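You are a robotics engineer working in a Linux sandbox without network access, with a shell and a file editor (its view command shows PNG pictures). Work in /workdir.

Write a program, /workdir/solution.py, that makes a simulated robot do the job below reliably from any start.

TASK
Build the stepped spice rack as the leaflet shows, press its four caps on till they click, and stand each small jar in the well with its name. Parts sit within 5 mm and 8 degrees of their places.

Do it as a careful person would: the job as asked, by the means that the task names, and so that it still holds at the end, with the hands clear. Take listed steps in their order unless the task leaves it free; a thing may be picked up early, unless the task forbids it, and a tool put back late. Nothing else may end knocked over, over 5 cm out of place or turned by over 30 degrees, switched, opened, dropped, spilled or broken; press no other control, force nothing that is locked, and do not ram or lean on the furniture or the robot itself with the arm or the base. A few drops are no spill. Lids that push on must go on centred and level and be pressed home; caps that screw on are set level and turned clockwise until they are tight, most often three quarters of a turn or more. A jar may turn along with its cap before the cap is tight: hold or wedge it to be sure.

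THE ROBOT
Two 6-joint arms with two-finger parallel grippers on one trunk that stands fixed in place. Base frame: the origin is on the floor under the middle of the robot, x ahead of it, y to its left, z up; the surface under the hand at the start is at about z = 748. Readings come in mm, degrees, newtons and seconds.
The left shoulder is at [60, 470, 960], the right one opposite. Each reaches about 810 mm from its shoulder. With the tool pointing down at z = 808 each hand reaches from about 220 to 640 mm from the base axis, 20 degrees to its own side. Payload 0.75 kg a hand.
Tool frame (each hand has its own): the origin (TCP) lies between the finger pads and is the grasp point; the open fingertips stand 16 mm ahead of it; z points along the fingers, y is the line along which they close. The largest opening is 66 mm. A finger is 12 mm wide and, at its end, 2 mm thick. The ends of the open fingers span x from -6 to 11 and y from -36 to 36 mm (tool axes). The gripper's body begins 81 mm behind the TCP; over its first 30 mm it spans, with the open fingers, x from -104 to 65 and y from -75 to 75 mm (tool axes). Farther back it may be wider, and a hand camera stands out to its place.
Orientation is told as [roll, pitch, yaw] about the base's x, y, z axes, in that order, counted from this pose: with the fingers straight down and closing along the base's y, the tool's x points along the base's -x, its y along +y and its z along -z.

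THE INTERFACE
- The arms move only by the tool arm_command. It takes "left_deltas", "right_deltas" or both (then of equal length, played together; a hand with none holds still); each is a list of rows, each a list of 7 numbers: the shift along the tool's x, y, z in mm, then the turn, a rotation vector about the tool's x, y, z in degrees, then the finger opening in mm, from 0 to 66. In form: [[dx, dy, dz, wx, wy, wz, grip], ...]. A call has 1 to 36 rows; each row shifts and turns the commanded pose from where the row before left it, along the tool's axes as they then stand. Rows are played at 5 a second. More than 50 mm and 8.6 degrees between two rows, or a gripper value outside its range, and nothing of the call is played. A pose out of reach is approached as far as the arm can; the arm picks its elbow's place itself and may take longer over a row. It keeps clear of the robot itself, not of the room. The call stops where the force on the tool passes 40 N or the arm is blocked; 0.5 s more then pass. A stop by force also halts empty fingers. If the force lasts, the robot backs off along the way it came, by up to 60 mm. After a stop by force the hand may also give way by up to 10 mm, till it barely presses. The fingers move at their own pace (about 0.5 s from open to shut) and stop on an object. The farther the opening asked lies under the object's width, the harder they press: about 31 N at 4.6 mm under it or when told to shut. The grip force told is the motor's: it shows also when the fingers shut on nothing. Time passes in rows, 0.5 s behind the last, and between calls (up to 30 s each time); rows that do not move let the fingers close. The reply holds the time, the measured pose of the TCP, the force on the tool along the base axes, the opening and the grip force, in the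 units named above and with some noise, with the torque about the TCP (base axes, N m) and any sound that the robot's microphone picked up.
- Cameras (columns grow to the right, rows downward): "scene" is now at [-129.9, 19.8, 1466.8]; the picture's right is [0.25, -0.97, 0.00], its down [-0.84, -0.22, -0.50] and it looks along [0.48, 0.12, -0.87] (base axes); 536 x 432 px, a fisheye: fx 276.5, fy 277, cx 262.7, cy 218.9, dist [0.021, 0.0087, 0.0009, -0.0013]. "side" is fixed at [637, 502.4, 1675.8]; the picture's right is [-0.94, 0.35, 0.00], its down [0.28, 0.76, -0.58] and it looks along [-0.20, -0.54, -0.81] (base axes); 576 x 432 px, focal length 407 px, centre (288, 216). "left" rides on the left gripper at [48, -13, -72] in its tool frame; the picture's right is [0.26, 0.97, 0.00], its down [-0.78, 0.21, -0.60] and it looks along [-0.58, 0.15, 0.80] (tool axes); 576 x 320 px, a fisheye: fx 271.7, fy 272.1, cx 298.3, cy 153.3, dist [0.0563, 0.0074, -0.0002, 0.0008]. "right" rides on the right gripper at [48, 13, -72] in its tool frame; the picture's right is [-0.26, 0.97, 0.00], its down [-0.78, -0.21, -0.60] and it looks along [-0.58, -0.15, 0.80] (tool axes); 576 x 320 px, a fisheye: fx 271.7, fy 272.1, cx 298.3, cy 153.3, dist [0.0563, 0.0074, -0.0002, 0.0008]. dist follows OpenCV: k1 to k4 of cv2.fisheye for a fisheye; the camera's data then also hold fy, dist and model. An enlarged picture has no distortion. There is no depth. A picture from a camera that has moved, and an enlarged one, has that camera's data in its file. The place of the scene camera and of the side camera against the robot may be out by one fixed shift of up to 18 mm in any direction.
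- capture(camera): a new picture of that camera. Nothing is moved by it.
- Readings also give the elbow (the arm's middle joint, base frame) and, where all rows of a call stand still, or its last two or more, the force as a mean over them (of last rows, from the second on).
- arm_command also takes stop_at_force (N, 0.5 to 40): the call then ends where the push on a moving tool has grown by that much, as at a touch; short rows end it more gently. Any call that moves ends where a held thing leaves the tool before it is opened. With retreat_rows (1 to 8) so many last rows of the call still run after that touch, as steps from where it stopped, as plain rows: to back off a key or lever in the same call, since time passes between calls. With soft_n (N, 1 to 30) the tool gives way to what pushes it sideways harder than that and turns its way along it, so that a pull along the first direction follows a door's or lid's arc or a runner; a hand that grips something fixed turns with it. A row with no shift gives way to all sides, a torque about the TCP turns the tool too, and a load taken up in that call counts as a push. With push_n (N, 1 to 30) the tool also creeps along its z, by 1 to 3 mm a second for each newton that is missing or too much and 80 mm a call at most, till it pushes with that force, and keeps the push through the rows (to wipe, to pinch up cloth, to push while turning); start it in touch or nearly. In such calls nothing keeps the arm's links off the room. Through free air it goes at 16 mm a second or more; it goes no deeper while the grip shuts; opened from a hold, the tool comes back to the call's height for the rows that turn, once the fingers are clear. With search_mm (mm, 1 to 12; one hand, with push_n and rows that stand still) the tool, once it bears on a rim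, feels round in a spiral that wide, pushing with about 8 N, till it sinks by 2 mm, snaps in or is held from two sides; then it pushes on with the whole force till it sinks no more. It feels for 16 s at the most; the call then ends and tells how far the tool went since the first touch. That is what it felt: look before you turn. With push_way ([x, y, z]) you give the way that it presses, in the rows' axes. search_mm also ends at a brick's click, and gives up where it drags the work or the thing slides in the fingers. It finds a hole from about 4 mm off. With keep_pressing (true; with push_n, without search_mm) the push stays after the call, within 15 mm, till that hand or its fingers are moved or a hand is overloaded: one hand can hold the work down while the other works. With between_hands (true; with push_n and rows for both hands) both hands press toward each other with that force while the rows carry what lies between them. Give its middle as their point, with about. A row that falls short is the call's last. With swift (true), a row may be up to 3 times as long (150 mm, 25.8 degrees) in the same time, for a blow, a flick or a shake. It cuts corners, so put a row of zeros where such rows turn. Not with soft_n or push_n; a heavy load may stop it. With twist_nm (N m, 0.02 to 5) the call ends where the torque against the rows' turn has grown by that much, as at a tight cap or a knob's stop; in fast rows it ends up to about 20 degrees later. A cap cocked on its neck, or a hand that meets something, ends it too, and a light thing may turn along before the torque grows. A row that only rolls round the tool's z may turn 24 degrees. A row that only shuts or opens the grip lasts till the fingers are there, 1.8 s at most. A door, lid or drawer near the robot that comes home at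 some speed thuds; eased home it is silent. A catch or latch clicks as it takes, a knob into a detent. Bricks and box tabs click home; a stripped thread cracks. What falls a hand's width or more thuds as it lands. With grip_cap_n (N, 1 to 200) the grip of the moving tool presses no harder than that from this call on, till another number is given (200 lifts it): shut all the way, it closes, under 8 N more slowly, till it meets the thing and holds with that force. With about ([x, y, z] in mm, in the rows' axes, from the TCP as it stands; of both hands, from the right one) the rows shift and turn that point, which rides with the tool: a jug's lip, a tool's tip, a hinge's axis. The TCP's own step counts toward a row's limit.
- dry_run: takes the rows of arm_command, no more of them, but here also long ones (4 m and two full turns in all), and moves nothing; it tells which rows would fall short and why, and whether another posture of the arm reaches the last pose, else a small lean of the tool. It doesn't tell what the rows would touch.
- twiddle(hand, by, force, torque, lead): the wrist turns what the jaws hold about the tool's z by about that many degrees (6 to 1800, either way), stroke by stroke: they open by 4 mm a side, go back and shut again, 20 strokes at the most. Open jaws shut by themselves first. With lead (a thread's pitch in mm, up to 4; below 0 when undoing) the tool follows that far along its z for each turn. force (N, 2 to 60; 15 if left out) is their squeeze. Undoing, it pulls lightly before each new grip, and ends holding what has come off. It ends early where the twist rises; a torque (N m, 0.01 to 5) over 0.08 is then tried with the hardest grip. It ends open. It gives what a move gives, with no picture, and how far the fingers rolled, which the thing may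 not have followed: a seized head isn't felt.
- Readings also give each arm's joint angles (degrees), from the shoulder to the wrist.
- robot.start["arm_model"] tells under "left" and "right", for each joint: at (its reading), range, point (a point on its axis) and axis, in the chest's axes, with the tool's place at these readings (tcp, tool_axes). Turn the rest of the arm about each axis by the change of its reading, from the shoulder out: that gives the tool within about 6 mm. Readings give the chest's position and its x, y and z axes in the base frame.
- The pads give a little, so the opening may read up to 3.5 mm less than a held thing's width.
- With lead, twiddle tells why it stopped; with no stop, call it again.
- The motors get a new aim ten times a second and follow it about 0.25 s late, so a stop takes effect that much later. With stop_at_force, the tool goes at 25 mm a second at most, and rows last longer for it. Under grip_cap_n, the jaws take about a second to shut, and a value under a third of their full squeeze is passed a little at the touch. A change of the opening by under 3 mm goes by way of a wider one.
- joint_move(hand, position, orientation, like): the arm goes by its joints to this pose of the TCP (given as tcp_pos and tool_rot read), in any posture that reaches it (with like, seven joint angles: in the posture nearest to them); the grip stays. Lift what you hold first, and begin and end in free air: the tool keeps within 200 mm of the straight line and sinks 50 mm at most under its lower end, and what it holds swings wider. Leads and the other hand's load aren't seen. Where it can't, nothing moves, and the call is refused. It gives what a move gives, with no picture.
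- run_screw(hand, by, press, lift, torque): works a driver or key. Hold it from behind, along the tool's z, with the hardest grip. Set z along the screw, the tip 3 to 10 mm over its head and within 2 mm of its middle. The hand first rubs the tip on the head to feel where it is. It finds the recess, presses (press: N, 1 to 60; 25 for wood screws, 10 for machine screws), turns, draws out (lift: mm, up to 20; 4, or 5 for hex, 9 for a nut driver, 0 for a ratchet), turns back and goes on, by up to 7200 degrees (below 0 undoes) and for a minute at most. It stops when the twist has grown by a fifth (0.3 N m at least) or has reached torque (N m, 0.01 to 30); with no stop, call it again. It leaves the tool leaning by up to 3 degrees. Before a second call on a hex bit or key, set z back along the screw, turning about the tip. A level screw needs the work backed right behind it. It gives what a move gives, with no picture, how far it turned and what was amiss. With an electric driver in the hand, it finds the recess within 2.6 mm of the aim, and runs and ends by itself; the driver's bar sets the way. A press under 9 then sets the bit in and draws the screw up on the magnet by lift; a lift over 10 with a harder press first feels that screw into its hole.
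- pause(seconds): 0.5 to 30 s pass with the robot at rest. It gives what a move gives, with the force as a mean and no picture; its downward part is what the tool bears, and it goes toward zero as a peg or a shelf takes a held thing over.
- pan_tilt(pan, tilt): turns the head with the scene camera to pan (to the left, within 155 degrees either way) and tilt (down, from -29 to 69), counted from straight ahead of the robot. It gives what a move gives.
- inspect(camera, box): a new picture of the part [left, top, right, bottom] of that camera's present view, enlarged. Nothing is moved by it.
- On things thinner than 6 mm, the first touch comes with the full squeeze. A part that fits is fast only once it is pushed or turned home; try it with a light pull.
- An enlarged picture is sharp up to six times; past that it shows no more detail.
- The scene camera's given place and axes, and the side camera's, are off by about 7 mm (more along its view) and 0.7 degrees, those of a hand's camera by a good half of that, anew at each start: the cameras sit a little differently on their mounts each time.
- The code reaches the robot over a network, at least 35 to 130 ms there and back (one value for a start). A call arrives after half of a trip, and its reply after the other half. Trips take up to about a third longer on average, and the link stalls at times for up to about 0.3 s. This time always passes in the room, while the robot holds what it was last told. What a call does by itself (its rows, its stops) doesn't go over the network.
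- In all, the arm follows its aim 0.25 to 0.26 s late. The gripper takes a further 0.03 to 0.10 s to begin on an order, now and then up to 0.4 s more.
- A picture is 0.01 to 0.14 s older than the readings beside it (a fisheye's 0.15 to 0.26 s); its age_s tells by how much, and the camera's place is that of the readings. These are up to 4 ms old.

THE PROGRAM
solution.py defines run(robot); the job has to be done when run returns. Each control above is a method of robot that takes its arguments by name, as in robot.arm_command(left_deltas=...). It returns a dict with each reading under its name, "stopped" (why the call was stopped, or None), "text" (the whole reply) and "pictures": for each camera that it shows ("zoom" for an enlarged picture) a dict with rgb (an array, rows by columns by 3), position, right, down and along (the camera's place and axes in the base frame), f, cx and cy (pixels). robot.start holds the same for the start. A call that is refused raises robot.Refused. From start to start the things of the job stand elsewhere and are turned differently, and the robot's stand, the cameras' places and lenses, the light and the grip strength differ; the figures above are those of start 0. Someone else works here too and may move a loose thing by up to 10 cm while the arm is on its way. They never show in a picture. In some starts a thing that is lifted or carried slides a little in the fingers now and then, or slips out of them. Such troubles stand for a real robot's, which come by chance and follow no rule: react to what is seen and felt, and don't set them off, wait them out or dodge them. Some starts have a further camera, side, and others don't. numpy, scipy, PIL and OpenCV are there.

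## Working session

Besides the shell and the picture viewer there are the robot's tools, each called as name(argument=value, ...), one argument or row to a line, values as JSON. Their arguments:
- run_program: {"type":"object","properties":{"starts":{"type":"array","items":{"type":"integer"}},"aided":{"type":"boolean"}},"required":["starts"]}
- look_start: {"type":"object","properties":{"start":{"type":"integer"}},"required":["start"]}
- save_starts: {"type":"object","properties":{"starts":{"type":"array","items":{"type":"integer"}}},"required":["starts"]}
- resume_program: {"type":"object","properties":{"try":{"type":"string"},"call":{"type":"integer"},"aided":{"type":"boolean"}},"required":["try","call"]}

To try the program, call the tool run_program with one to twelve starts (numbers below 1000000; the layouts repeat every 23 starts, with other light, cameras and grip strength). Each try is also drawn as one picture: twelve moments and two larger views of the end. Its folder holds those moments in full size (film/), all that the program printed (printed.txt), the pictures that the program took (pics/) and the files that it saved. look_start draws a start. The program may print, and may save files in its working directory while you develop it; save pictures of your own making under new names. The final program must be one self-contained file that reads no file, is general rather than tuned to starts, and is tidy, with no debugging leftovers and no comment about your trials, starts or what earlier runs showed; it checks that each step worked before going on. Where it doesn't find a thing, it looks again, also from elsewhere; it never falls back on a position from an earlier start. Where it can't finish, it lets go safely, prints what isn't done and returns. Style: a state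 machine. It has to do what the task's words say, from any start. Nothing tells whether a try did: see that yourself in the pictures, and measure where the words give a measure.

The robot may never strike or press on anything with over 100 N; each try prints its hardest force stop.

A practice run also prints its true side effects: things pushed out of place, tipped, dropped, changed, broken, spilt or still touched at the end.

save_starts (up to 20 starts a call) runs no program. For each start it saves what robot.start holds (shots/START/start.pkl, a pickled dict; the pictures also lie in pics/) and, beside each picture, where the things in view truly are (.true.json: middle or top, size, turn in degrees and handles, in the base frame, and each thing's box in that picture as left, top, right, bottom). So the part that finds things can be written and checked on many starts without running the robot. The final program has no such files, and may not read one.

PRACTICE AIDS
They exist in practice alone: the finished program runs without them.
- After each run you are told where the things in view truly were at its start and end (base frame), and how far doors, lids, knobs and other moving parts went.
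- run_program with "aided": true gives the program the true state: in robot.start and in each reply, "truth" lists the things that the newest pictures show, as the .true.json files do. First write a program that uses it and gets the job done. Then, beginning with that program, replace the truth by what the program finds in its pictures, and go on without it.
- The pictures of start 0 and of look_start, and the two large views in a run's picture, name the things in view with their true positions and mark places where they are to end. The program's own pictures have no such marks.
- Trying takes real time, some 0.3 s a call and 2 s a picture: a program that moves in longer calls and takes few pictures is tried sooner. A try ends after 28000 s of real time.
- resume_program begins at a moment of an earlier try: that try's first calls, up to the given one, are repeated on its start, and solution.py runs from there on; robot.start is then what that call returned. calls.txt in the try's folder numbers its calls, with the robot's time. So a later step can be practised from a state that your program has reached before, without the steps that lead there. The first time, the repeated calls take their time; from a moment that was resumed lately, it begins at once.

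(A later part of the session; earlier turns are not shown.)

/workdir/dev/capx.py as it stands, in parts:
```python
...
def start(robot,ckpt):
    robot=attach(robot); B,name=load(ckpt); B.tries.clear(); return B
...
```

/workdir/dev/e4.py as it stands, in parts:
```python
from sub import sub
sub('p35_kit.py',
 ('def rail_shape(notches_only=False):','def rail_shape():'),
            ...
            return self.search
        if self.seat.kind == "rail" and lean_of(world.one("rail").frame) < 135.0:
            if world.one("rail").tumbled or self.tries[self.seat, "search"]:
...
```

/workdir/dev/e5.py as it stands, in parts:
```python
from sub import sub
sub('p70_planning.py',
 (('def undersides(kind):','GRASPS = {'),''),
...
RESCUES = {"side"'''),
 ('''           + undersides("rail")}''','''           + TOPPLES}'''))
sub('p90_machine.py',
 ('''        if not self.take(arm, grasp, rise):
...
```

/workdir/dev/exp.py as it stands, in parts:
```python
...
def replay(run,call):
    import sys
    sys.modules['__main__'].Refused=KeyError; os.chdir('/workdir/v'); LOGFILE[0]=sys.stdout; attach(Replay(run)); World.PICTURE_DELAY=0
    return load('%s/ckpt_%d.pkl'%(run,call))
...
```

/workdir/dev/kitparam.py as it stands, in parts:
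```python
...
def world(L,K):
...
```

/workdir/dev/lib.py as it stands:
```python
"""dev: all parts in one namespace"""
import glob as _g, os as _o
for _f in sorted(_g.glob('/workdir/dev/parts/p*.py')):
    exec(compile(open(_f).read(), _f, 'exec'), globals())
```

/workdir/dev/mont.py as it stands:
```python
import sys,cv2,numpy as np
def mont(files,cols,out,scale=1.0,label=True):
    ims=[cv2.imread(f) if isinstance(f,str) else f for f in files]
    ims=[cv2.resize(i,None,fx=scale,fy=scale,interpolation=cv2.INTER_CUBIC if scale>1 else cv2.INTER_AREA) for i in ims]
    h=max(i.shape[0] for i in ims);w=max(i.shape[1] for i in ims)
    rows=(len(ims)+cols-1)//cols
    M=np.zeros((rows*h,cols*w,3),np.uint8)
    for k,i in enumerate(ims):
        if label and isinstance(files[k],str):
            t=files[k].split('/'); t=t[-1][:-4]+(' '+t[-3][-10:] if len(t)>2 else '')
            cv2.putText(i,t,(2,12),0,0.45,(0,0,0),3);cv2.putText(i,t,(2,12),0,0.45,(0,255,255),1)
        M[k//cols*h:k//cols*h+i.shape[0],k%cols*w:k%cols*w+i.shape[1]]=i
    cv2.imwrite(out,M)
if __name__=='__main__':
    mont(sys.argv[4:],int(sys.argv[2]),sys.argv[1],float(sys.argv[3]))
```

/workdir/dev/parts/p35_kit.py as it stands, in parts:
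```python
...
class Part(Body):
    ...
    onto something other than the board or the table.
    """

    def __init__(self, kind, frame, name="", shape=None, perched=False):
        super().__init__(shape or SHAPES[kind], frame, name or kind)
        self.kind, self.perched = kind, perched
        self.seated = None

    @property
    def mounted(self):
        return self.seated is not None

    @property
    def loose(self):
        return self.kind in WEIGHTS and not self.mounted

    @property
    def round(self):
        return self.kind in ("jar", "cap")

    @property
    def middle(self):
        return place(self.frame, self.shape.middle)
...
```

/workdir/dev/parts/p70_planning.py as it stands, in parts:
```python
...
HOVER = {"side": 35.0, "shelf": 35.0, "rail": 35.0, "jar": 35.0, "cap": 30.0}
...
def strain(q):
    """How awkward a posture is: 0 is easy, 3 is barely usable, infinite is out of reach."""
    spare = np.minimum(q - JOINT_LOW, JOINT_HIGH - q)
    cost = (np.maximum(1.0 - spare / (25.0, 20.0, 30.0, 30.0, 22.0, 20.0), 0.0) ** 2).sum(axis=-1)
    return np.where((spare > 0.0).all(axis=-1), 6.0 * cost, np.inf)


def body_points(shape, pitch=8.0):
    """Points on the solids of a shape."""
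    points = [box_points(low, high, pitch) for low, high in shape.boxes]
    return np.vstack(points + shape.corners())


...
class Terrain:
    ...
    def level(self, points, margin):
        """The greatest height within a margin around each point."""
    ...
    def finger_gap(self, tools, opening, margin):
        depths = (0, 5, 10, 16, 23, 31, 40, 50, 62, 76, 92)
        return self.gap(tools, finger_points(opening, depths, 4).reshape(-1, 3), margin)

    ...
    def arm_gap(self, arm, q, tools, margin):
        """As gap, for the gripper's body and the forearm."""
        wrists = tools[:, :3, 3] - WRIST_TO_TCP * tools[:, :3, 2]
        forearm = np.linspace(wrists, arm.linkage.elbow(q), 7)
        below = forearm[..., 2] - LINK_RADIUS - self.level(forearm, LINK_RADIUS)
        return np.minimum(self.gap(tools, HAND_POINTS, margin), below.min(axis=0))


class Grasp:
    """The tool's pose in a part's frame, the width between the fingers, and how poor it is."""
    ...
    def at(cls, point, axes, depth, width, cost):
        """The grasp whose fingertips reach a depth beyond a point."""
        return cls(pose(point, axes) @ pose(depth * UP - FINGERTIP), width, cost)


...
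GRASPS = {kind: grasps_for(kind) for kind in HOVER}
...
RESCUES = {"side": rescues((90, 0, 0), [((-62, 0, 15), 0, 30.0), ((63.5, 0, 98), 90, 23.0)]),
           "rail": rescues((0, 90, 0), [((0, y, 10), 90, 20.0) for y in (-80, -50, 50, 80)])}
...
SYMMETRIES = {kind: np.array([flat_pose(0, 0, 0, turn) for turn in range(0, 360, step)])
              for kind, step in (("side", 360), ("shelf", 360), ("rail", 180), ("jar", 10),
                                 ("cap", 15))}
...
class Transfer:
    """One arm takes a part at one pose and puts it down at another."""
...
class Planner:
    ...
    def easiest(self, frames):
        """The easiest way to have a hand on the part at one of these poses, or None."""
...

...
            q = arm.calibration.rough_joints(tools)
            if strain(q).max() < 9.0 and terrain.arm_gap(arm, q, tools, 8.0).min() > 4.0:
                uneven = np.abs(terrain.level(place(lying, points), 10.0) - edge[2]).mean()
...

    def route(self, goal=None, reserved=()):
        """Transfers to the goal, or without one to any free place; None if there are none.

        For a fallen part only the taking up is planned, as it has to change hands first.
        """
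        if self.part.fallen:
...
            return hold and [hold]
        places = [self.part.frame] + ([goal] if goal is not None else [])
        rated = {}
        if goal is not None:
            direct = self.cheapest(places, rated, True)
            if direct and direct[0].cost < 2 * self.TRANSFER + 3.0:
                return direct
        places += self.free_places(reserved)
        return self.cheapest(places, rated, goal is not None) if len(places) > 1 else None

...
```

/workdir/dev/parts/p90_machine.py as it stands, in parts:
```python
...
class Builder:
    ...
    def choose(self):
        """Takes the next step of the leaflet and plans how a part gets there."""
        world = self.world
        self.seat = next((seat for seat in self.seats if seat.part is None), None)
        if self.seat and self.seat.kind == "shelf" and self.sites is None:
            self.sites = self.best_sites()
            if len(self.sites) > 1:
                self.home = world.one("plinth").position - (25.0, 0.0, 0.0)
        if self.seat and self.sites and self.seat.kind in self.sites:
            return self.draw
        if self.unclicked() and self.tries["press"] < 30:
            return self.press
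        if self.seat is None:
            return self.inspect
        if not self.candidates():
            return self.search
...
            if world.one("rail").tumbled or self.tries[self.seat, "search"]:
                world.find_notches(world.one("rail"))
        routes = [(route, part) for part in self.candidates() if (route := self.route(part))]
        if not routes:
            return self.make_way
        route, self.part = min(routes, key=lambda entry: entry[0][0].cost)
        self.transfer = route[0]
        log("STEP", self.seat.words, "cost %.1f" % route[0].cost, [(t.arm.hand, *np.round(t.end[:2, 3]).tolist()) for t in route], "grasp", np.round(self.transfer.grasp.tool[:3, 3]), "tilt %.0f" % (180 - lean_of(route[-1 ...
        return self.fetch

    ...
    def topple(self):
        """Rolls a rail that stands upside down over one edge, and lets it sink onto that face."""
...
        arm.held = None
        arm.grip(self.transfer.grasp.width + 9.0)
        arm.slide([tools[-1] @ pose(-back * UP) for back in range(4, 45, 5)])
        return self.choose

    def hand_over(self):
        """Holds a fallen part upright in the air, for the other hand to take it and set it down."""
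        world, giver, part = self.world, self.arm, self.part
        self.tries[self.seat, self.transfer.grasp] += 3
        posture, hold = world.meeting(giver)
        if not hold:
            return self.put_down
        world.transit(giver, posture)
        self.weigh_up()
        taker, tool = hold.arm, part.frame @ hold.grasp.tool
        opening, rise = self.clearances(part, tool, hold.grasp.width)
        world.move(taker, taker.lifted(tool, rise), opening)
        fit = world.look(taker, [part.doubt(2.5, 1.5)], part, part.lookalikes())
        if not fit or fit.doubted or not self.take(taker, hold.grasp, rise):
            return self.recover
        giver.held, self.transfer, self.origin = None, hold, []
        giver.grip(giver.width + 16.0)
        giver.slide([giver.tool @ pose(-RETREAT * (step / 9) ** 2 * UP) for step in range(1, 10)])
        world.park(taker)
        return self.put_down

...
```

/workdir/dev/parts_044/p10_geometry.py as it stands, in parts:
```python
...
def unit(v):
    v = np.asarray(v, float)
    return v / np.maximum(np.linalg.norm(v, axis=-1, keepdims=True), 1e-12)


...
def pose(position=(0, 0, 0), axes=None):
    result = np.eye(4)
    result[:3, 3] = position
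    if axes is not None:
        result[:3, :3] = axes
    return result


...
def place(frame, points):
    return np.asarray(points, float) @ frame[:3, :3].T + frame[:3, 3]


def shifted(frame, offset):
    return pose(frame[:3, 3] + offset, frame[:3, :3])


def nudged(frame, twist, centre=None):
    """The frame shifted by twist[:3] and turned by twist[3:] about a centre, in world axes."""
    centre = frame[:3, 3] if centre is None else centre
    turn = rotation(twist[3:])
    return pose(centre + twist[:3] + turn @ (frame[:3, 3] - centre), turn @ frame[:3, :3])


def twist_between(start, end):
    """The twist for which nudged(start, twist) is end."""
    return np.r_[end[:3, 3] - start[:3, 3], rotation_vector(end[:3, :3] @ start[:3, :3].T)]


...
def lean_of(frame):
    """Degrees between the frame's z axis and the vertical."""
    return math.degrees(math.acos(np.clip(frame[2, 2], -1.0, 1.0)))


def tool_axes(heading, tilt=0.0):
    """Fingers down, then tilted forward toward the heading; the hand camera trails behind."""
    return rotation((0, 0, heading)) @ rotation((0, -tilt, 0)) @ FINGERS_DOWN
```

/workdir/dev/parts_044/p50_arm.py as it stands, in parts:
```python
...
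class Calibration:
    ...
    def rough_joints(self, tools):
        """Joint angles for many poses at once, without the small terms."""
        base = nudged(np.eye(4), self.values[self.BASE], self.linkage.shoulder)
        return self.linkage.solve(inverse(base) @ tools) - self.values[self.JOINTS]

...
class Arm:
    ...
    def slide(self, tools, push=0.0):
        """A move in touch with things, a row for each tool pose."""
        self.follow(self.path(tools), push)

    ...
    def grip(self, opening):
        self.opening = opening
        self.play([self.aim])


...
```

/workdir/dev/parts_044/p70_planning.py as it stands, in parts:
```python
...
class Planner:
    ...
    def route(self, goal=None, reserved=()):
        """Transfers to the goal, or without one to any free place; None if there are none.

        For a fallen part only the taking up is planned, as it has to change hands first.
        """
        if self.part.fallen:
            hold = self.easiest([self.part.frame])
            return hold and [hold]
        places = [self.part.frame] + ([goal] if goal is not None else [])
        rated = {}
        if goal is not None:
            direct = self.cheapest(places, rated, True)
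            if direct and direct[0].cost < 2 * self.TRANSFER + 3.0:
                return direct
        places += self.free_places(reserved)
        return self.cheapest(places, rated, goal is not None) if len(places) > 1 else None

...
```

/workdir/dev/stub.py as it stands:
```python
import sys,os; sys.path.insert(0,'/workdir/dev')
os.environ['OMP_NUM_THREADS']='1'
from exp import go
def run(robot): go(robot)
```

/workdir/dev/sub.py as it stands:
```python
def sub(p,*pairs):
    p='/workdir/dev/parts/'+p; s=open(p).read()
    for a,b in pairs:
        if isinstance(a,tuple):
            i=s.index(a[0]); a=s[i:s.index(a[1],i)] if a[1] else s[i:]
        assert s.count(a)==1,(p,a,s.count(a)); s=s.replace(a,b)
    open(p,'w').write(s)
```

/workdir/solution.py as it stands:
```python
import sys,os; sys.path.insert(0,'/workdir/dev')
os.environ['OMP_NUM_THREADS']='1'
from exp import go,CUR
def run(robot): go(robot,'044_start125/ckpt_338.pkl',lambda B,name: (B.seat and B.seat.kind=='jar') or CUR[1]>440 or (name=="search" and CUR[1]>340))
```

```bash
cd /workdir/dev; python - <<'EOF'
from sub import sub
sub('p70_planning.py',
 ('''
           + TOPPLES}''','}'),
 (('TOPPLES = [','RESCUES = {'),'''TOPPLES = [Grasp.at((0, y, 6.0 - tilt / 10), FINGERS_DOWN @ tool_axes(90, tilt), 0.0, 10.0, 0.0)
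           for y in range(-75, 76, 25) for tilt in (0, 15, 30)]
'''),
 ('''    def route(self, goal=None, reserved=()):''','''    def toppling(self):
        """The easiest way to roll a rail that stands upside down over onto a face, or None."""
        terrain, points, options = self.terrain, body_points(self.part.shape), []
        for arm, grasp, frame, way in itertools.product(
                self.arms, TOPPLES, self.part.frame @ SYMMETRIES["rail"], (5.0, -5.0)):
            edge, axis = place(frame, (way, 0, 20)), unit(np.cross(UP, way * frame[:3, 0]))
            *stages, lying = (nudged(frame, np.r_[0, 0, 0, angle * axis], edge)
                              for angle in (0, 22, 44, 90))
            tools = np.array([shifted(frame, HOVER["rail"] * UP), *stages]) @ grasp.tool
            q = arm.calibration.rough_joints(tools)
            if strain(q).max() < 9.0 and terrain.arm_gap(arm, q, tools, 8.0).min() > 4.0:
                uneven = np.abs(terrain.level(place(lying, points), 10.0) - edge[2]).mean()
                cost = uneven + strain(q).max() - min(terrain.finger_gap(tools, 19.0, 4.0).min(), 0)
                options.append(Transfer(arm, grasp, frame, lying, False, cost))
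        return min(options, key=lambda option: option.cost, default=None)

    def route(self, goal=None, reserved=()):'''),
 ('''            hold = self.easiest([self.part.frame])
''','''            hold = self.toppling() if self.part.capsized else self.easiest([self.part.frame])
'''))
sub('p35_kit.py',('''    @property
    def tumbled(self):''','''    @property
    def capsized(self):
        """Whether it is a rail that stands upside down."""
        return self.kind == "rail" and lean_of(self.frame) > 135.0

    @property
    def tumbled(self):'''))
sub('p90_machine.py',
 ('''        if self.seat.kind == "rail" and lean_of(world.one("rail").frame) < 135.0:''','''        if self.seat.kind == "rail" and not world.one("rail").capsized:'''),
 (('        arm, rail, start = self.arm, self.part, self.arm.load','        arm.held = None\n        arm.grip(self.transfer.grasp.width + 9.0)'),
 '''        arm, turn = self.arm, twist_between(self.transfer.start, self.transfer.end)[3:]
        edge = place(arm.load, 20.0 * UP) + 5.0 * unit(np.cross(turn, UP))
        *stages, self.part.frame = (nudged(arm.load, np.r_[0.5 * UP, share * turn], edge)
                                    for share in (*np.linspace(0.04, 0.49, 11), 1.0))
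        tools = [stage @ arm.grasp for stage in stages]
        arm.slide(tools)
'''))
EOF
cat > t74.py <<'EOF'
from exp import *
B,name=replay('047_start125',354); W=B.world
t=time.time(); r=B.route(W.one('rail'))[0]; print(r.arm.hand,r.cost,(r.start@r.grasp.tool).round(1),r.end.round(1),time.time()-t)
EOF
python t74.py
```

```text
left 7.272375877153175 [[ -0.1   1.    0.  410.7]
 [  0.9   0.1  -0.5 -20.1]
 [ -0.5  -0.   -0.9 793.6]
 [  0.    0.    0.    1. ]] [[  0.    0.1   1.  386.2]
 [  0.   -1.    0.1 -26.8]
 [  1.    0.   -0.  765.1]
 [  0.    0.    0.    1. ]] 0.08571839332580566
```

resume_program(
  try="044_start125",
  call=338,
)

```text
start 125: the program ran to its end; ended at 730 s after 49 calls; force stops 0; side effects: none; picture: runs/048_start125/film.png
truly, at the start (base frame, mm): spice rack plinth middle [543.0, -62.0, 770.0], turned -90.0 degrees; stepped side middle [378.0, 29.0, 822.0], turned 180.0 degrees; stepped side middle [377.0, -151.0, 822.0], turned 180.0 degrees; small salt jar middle [368.0, -388.0, 795.0], turned -179.0 degrees; small paprika jar middle [498.0, -265.0, 795.0], turned 106.0 degrees; small dill jar middle [320.0, -478.0, 795.0], turned -116.0 degrees; small turmeric jar middle [502.0, -350.0, 795.0], turned -167.0 degrees; small pepper jar middle [322.0, -67.0, 795.0], turned -101.0 degrees; light jar shelf middle [484.0, 209.0, 767.0], turned 0.0 degrees; small cinnamon jar middle [471.0, -430.0, 795.0], turned -145.0 degrees; small poppy jar middle [673.0, -337.0, 783.0], turned -93.0 degrees; small curry jar middle [403.0, -295.0, 795.0], turned 105.0 degrees; small sumac jar middle [550.0, -435.0, 795.0], turned -155.0 degrees; small rose jar middle [545.0, -561.0, 768.0], turned 176.0 degrees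; dark jar shelf middle [548.0, 365.0, 767.0], turned 22.0 degrees; notched rail middle [484.0, 142.0, 770.0], turned 0.0 degrees
truly, at the end (base frame, mm): spice rack plinth middle [544.0, -62.0, 770.0], turned -90.0 degrees; stepped side middle [544.0, 83.0, 830.0], turned -90.0 degrees; stepped side middle [543.0, -207.0, 830.0], turned -90.0 degrees; small salt jar middle [368.0, -388.0, 795.0], turned -179.0 degrees; small paprika jar middle [498.0, -265.0, 795.0], turned 106.0 degrees; small dill jar middle [320.0, -478.0, 795.0], turned -116.0 degrees; small turmeric jar middle [502.0, -350.0, 795.0], turned -167.0 degrees; small pepper jar middle [322.0, -67.0, 795.0], turned -101.0 degrees; light jar shelf middle [501.0, -61.0, 805.0], turned -90.0 degrees; small cinnamon jar middle [471.0, -430.0, 795.0], turned -145.0 degrees; small poppy jar middle [673.0, -337.0, 783.0], turned -93.0 degrees; small curry jar middle [403.0, -295.0, 795.0], turned 105.0 degrees; small sumac jar middle [550.0, -435.0, 795.0], turned -155.0 degrees; small rose jar middle [545.0, -561.0, 768.0], turned 176.0 degrees; dark jar shelf middle [564.0, -62.0, 853.0], turned -90.0 degrees; notched rail middle [417.0, -20.0, 765.0], turned -85.0 degrees
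```

```bash
cd /workdir; grep -av "rival\|own \|near " runs/048_start125/log.txt | head -70 | cut -c1-160
```

```text
[search call 338 t 639 cpu 0 real 0]
  rack [(0.95, [-0.4, 0.3, 0.1]), (0.91, [0.2, 0.3, 0.1]), (0.9, [0.2, 0.3, 0.1])]
[choose call 349 t 644 cpu 14 real 26]
  notches 288.0 280.0
STEP rail cost 9.8 [('left', 388.0, -46.0)] grasp [  0. -29. -14.] tilt 90
[fetch call 351 t 644 cpu 14 real 35]
   look 80 sup 0.84 698 | rail 0.86 120 w0.70 (0.1 0 -0.1 0 -0.1 0) | cam (-3.1 -1.6 0.3 -0.2 -0.5 0)
[choose call 354 t 666 cpu 16 real 45]
STEP rail cost 7.7 [('left', 386.0, -26.0)] grasp [  0.  -4. -14.] tilt 90
[fetch call 354 t 666 cpu 16 real 45]
   look 81 sup 0.85 672 | rail 0.87 113 w0.65 (-0.4 0.1 0.7 0.2 -0.3 0.1) | cam (-1.2 -0.4 -0.3 0.1 -0.3 0.2)
   look 82 sup 0.86 196 | rail 0.84 46 w0.52 (0.1 0 -0.5 0 0 -0.1) | cam (0.3 0.3 -0.5 -0.1 0 -0.1)
  before closing [ 0.77 -0.19  1.57  0.15  0.12 -0.47]
  width 8.9
[topple call 360 t 674 cpu 17 real 56]
[choose call 363 t 680 cpu 17 real 64]
  notches 266.5 343.0
STEP rail cost 0.0 [('right', 406.0, -24.0)] grasp [-14.  46.  10.] tilt 0
[fetch call 366 t 687 cpu 17 real 70]
   look 83 sup 0.72 458 | rail 0.56 86 w0.32 (3.5 0.7 8.6 0.1 -1.7 -0.9) | cam (-0.2 -0.1 1.0 -0.3 -0.1 -0.3)
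[choose call 369 t 694 cpu 18 real 78]
  notches 266.5 277.0
STEP rail cost 0.0 [('right', 390.0, -25.0)] grasp [14. 54. 10.] tilt 2
[fetch call 372 t 701 cpu 18 real 85]
   look 84 sup 0.82 581 | rail 0.76 98 w0.53 (0 -0.1 -0.1 0 0 0) | cam (-1.0 -0.1 -0.2 0 -0.2 -0.1)
[choose call 375 t 707 cpu 19 real 94]
  notches 277.0 267.0
STEP rail cost 6.5 [('left', 379.0, -26.0)] grasp [ -0.   0. -13.] tilt 90
[fetch call 378 t 715 cpu 19 real 101]
   look 85 sup 0.81 588 | rail 0.74 96 w0.38 (-0.5 0.5 1.1 0.6 -1.9 0.2) | cam (-0.7 -0.4 0.6 0.2 -0.1 0.1)
   look 86 sup 0.75 121 | rail 0.63 34 w0.43 (-0.4 0 -0.1 0 0 0) | cam (-0.3 0.2 0.4 0.1 0.1 0.1)
  before closing [-2.25 -2.05  1.07  0.21  0.12 -0.47]
  width 0.2
[lose call 387 t 730 cpu 20 real 116]
[search call 387 t 730 cpu 20 real 116]
```

```bash
cd /workdir/dev; python - <<'EOF'
from sub import sub
sub('p90_machine.py',
 (('        *stages, self.part.frame = (nudged(arm.load','    def hand_over(self):'),
 '''        tools = [nudged(arm.tool, np.r_[0.5 * UP, share * turn], edge)
                 for share in np.linspace(0.04, 0.49, 11)]
        arm.slide(tools)
        self.world.parts.remove(self.part)
        arm.held = None
        arm.grip(self.transfer.grasp.width + 9.0)
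        arm.slide([tools[-1] @ pose(-back * UP) for back in range(4, 45, 5)])
        return self.search

'''))
EOF
sed -i 's/CUR\[1\]>440 or (name=="search" and CUR\[1\]>340)/CUR[1]>470 or (name=="search" and CUR[1]>372)/' ../solution.py
```

```text
(no output)
```

resume_program(
  try="044_start125",
  call=338,
)

```text
start 125: the program ran to its end; ended at 703 s after 42 calls; force stops 0; side effects: none; picture: runs/049_start125/film.png
truly, at the start (base frame, mm): spice rack plinth middle [543.0, -62.0, 770.0], turned -90.0 degrees; stepped side middle [378.0, 29.0, 822.0], turned 180.0 degrees; stepped side middle [377.0, -151.0, 822.0], turned 180.0 degrees; small salt jar middle [368.0, -388.0, 795.0], turned -179.0 degrees; small paprika jar middle [498.0, -265.0, 795.0], turned 106.0 degrees; small dill jar middle [320.0, -478.0, 795.0], turned -116.0 degrees; small turmeric jar middle [502.0, -350.0, 795.0], turned -167.0 degrees; small pepper jar middle [322.0, -67.0, 795.0], turned -101.0 degrees; light jar shelf middle [484.0, 209.0, 767.0], turned 0.0 degrees; small cinnamon jar middle [471.0, -430.0, 795.0], turned -145.0 degrees; small poppy jar middle [673.0, -337.0, 783.0], turned -93.0 degrees; small curry jar middle [403.0, -295.0, 795.0], turned 105.0 degrees; small sumac jar middle [550.0, -435.0, 795.0], turned -155.0 degrees; small rose jar middle [545.0, -561.0, 768.0], turned 176.0 degrees; dark jar shelf middle [548.0, 365.0, 767.0], turned 22.0 degrees; notched rail middle [484.0, 142.0, 770.0], turned 0.0 degrees
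truly, at the end (base frame, mm): spice rack plinth middle [544.0, -62.0, 770.0], turned -90.0 degrees; stepped side middle [544.0, 83.0, 830.0], turned -90.0 degrees; stepped side middle [543.0, -207.0, 830.0], turned -90.0 degrees; small salt jar middle [368.0, -388.0, 795.0], turned -179.0 degrees; small paprika jar middle [498.0, -265.0, 795.0], turned 106.0 degrees; small dill jar middle [320.0, -478.0, 795.0], turned -116.0 degrees; small turmeric jar middle [502.0, -350.0, 795.0], turned -167.0 degrees; small pepper jar middle [322.0, -67.0, 795.0], turned -101.0 degrees; light jar shelf middle [501.0, -61.0, 805.0], turned -90.0 degrees; small cinnamon jar middle [471.0, -430.0, 795.0], turned -145.0 degrees; small poppy jar middle [673.0, -337.0, 783.0], turned -93.0 degrees; small curry jar middle [403.0, -295.0, 795.0], turned 105.0 degrees; small sumac jar middle [550.0, -435.0, 795.0], turned -155.0 degrees; small rose jar middle [545.0, -561.0, 768.0], turned 176.0 degrees; dark jar shelf middle [564.0, -62.0, 853.0], turned -90.0 degrees; notched rail middle [409.0, -20.0, 771.0], turned -87.0 degrees
```

```bash
cd /workdir; grep -av "rival\|own \|near " runs/049_start125/log.txt | sed -n 14,90p | cut -c1-160
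```

```text
  width 8.7
[topple call 360 t 674 cpu 17 real 52]
[search call 363 t 680 cpu 17 real 59]
  rack [(0.95, [0.0, -0.0, -0.0]), (0.9, [0.6, -0.1, -0.0]), (0.9, [0.6, -0.1, -0.0])]
[choose call 374 t 687 cpu 31 real 86]
  notches 343.0 327.5
[make_way call 376 t 687 cpu 31 real 95]
[choose call 376 t 687 cpu 31 real 95]
  notches 343.0 328.0
[make_way call 378 t 687 cpu 31 real 96]
[choose call 378 t 687 cpu 31 real 96]
  notches 343.0 328.0
[make_way call 380 t 687 cpu 31 real 98]
[lose call 380 t 687 cpu 31 real 98]
[search call 380 t 687 cpu 31 real 98]
```

```bash
cd /workdir; ls runs/049_start125/pics | tail -20 | tr '\n' ' '; python dev/mont.py v/m.png 2 0.7 $(ls runs/049_start125/pics/*.png | tail -2); cd dev; cat > t74.py <<'EOF'
from exp import *
B,name=replay('049_start125',374); W=B.world
r=W.one('rail'); print(r.frame.round(2),r.middle,r.perched,r.fallen,r.capsized, lean_of(r.frame))
b=W.one('board'); print(place(b.frame,[(x,y,0) for x,y in HOLDERS]))
EOF
python t74.py
```

```text
414_zoom.json 414_zoom.png 415_zoom.json 415_zoom.png 416_zoom.json 416_zoom.png 417_zoom.json 417_zoom.png 418_zoom.json 418_zoom.png 419_zoom.json 419_zoom.png 420_zoom.json 420_zoom.png 421_zoom.json 421_zoom.png 422_zoom.json 422_zoom.png 423_zoom.json 423_zoom.png [[  0.32   0.04  -0.95 301.54]
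 [  0.06  -1.    -0.02  97.24]
 [ -0.94  -0.05  -0.33 774.95]
 [  0.     0.     0.     1.  ]] [292.09  97.06 771.69] False True False 109.05156995585841
[[ 380.91   24.45  760.  ]
 [ 381.06 -155.55  760.  ]]
```

View /workdir/v/m.png

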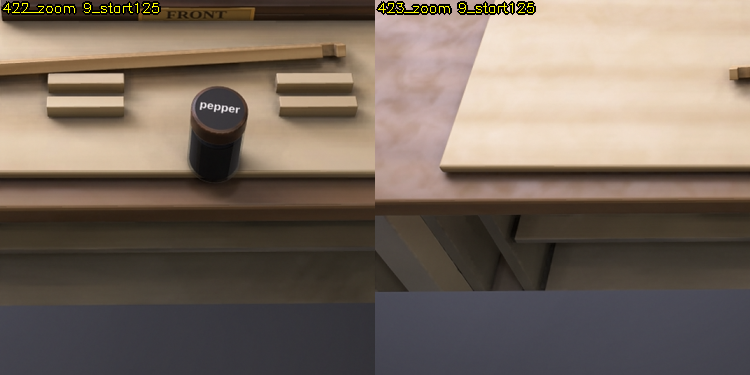

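```bash
cd /workdir; cp dev/stub.py solution.py; rm -rf dev/parts_050; cp -r dev/parts dev/parts_050
df -h /workdir | tail -1
```

```text
/dev/vda        252G   14G   68G  18% /
```

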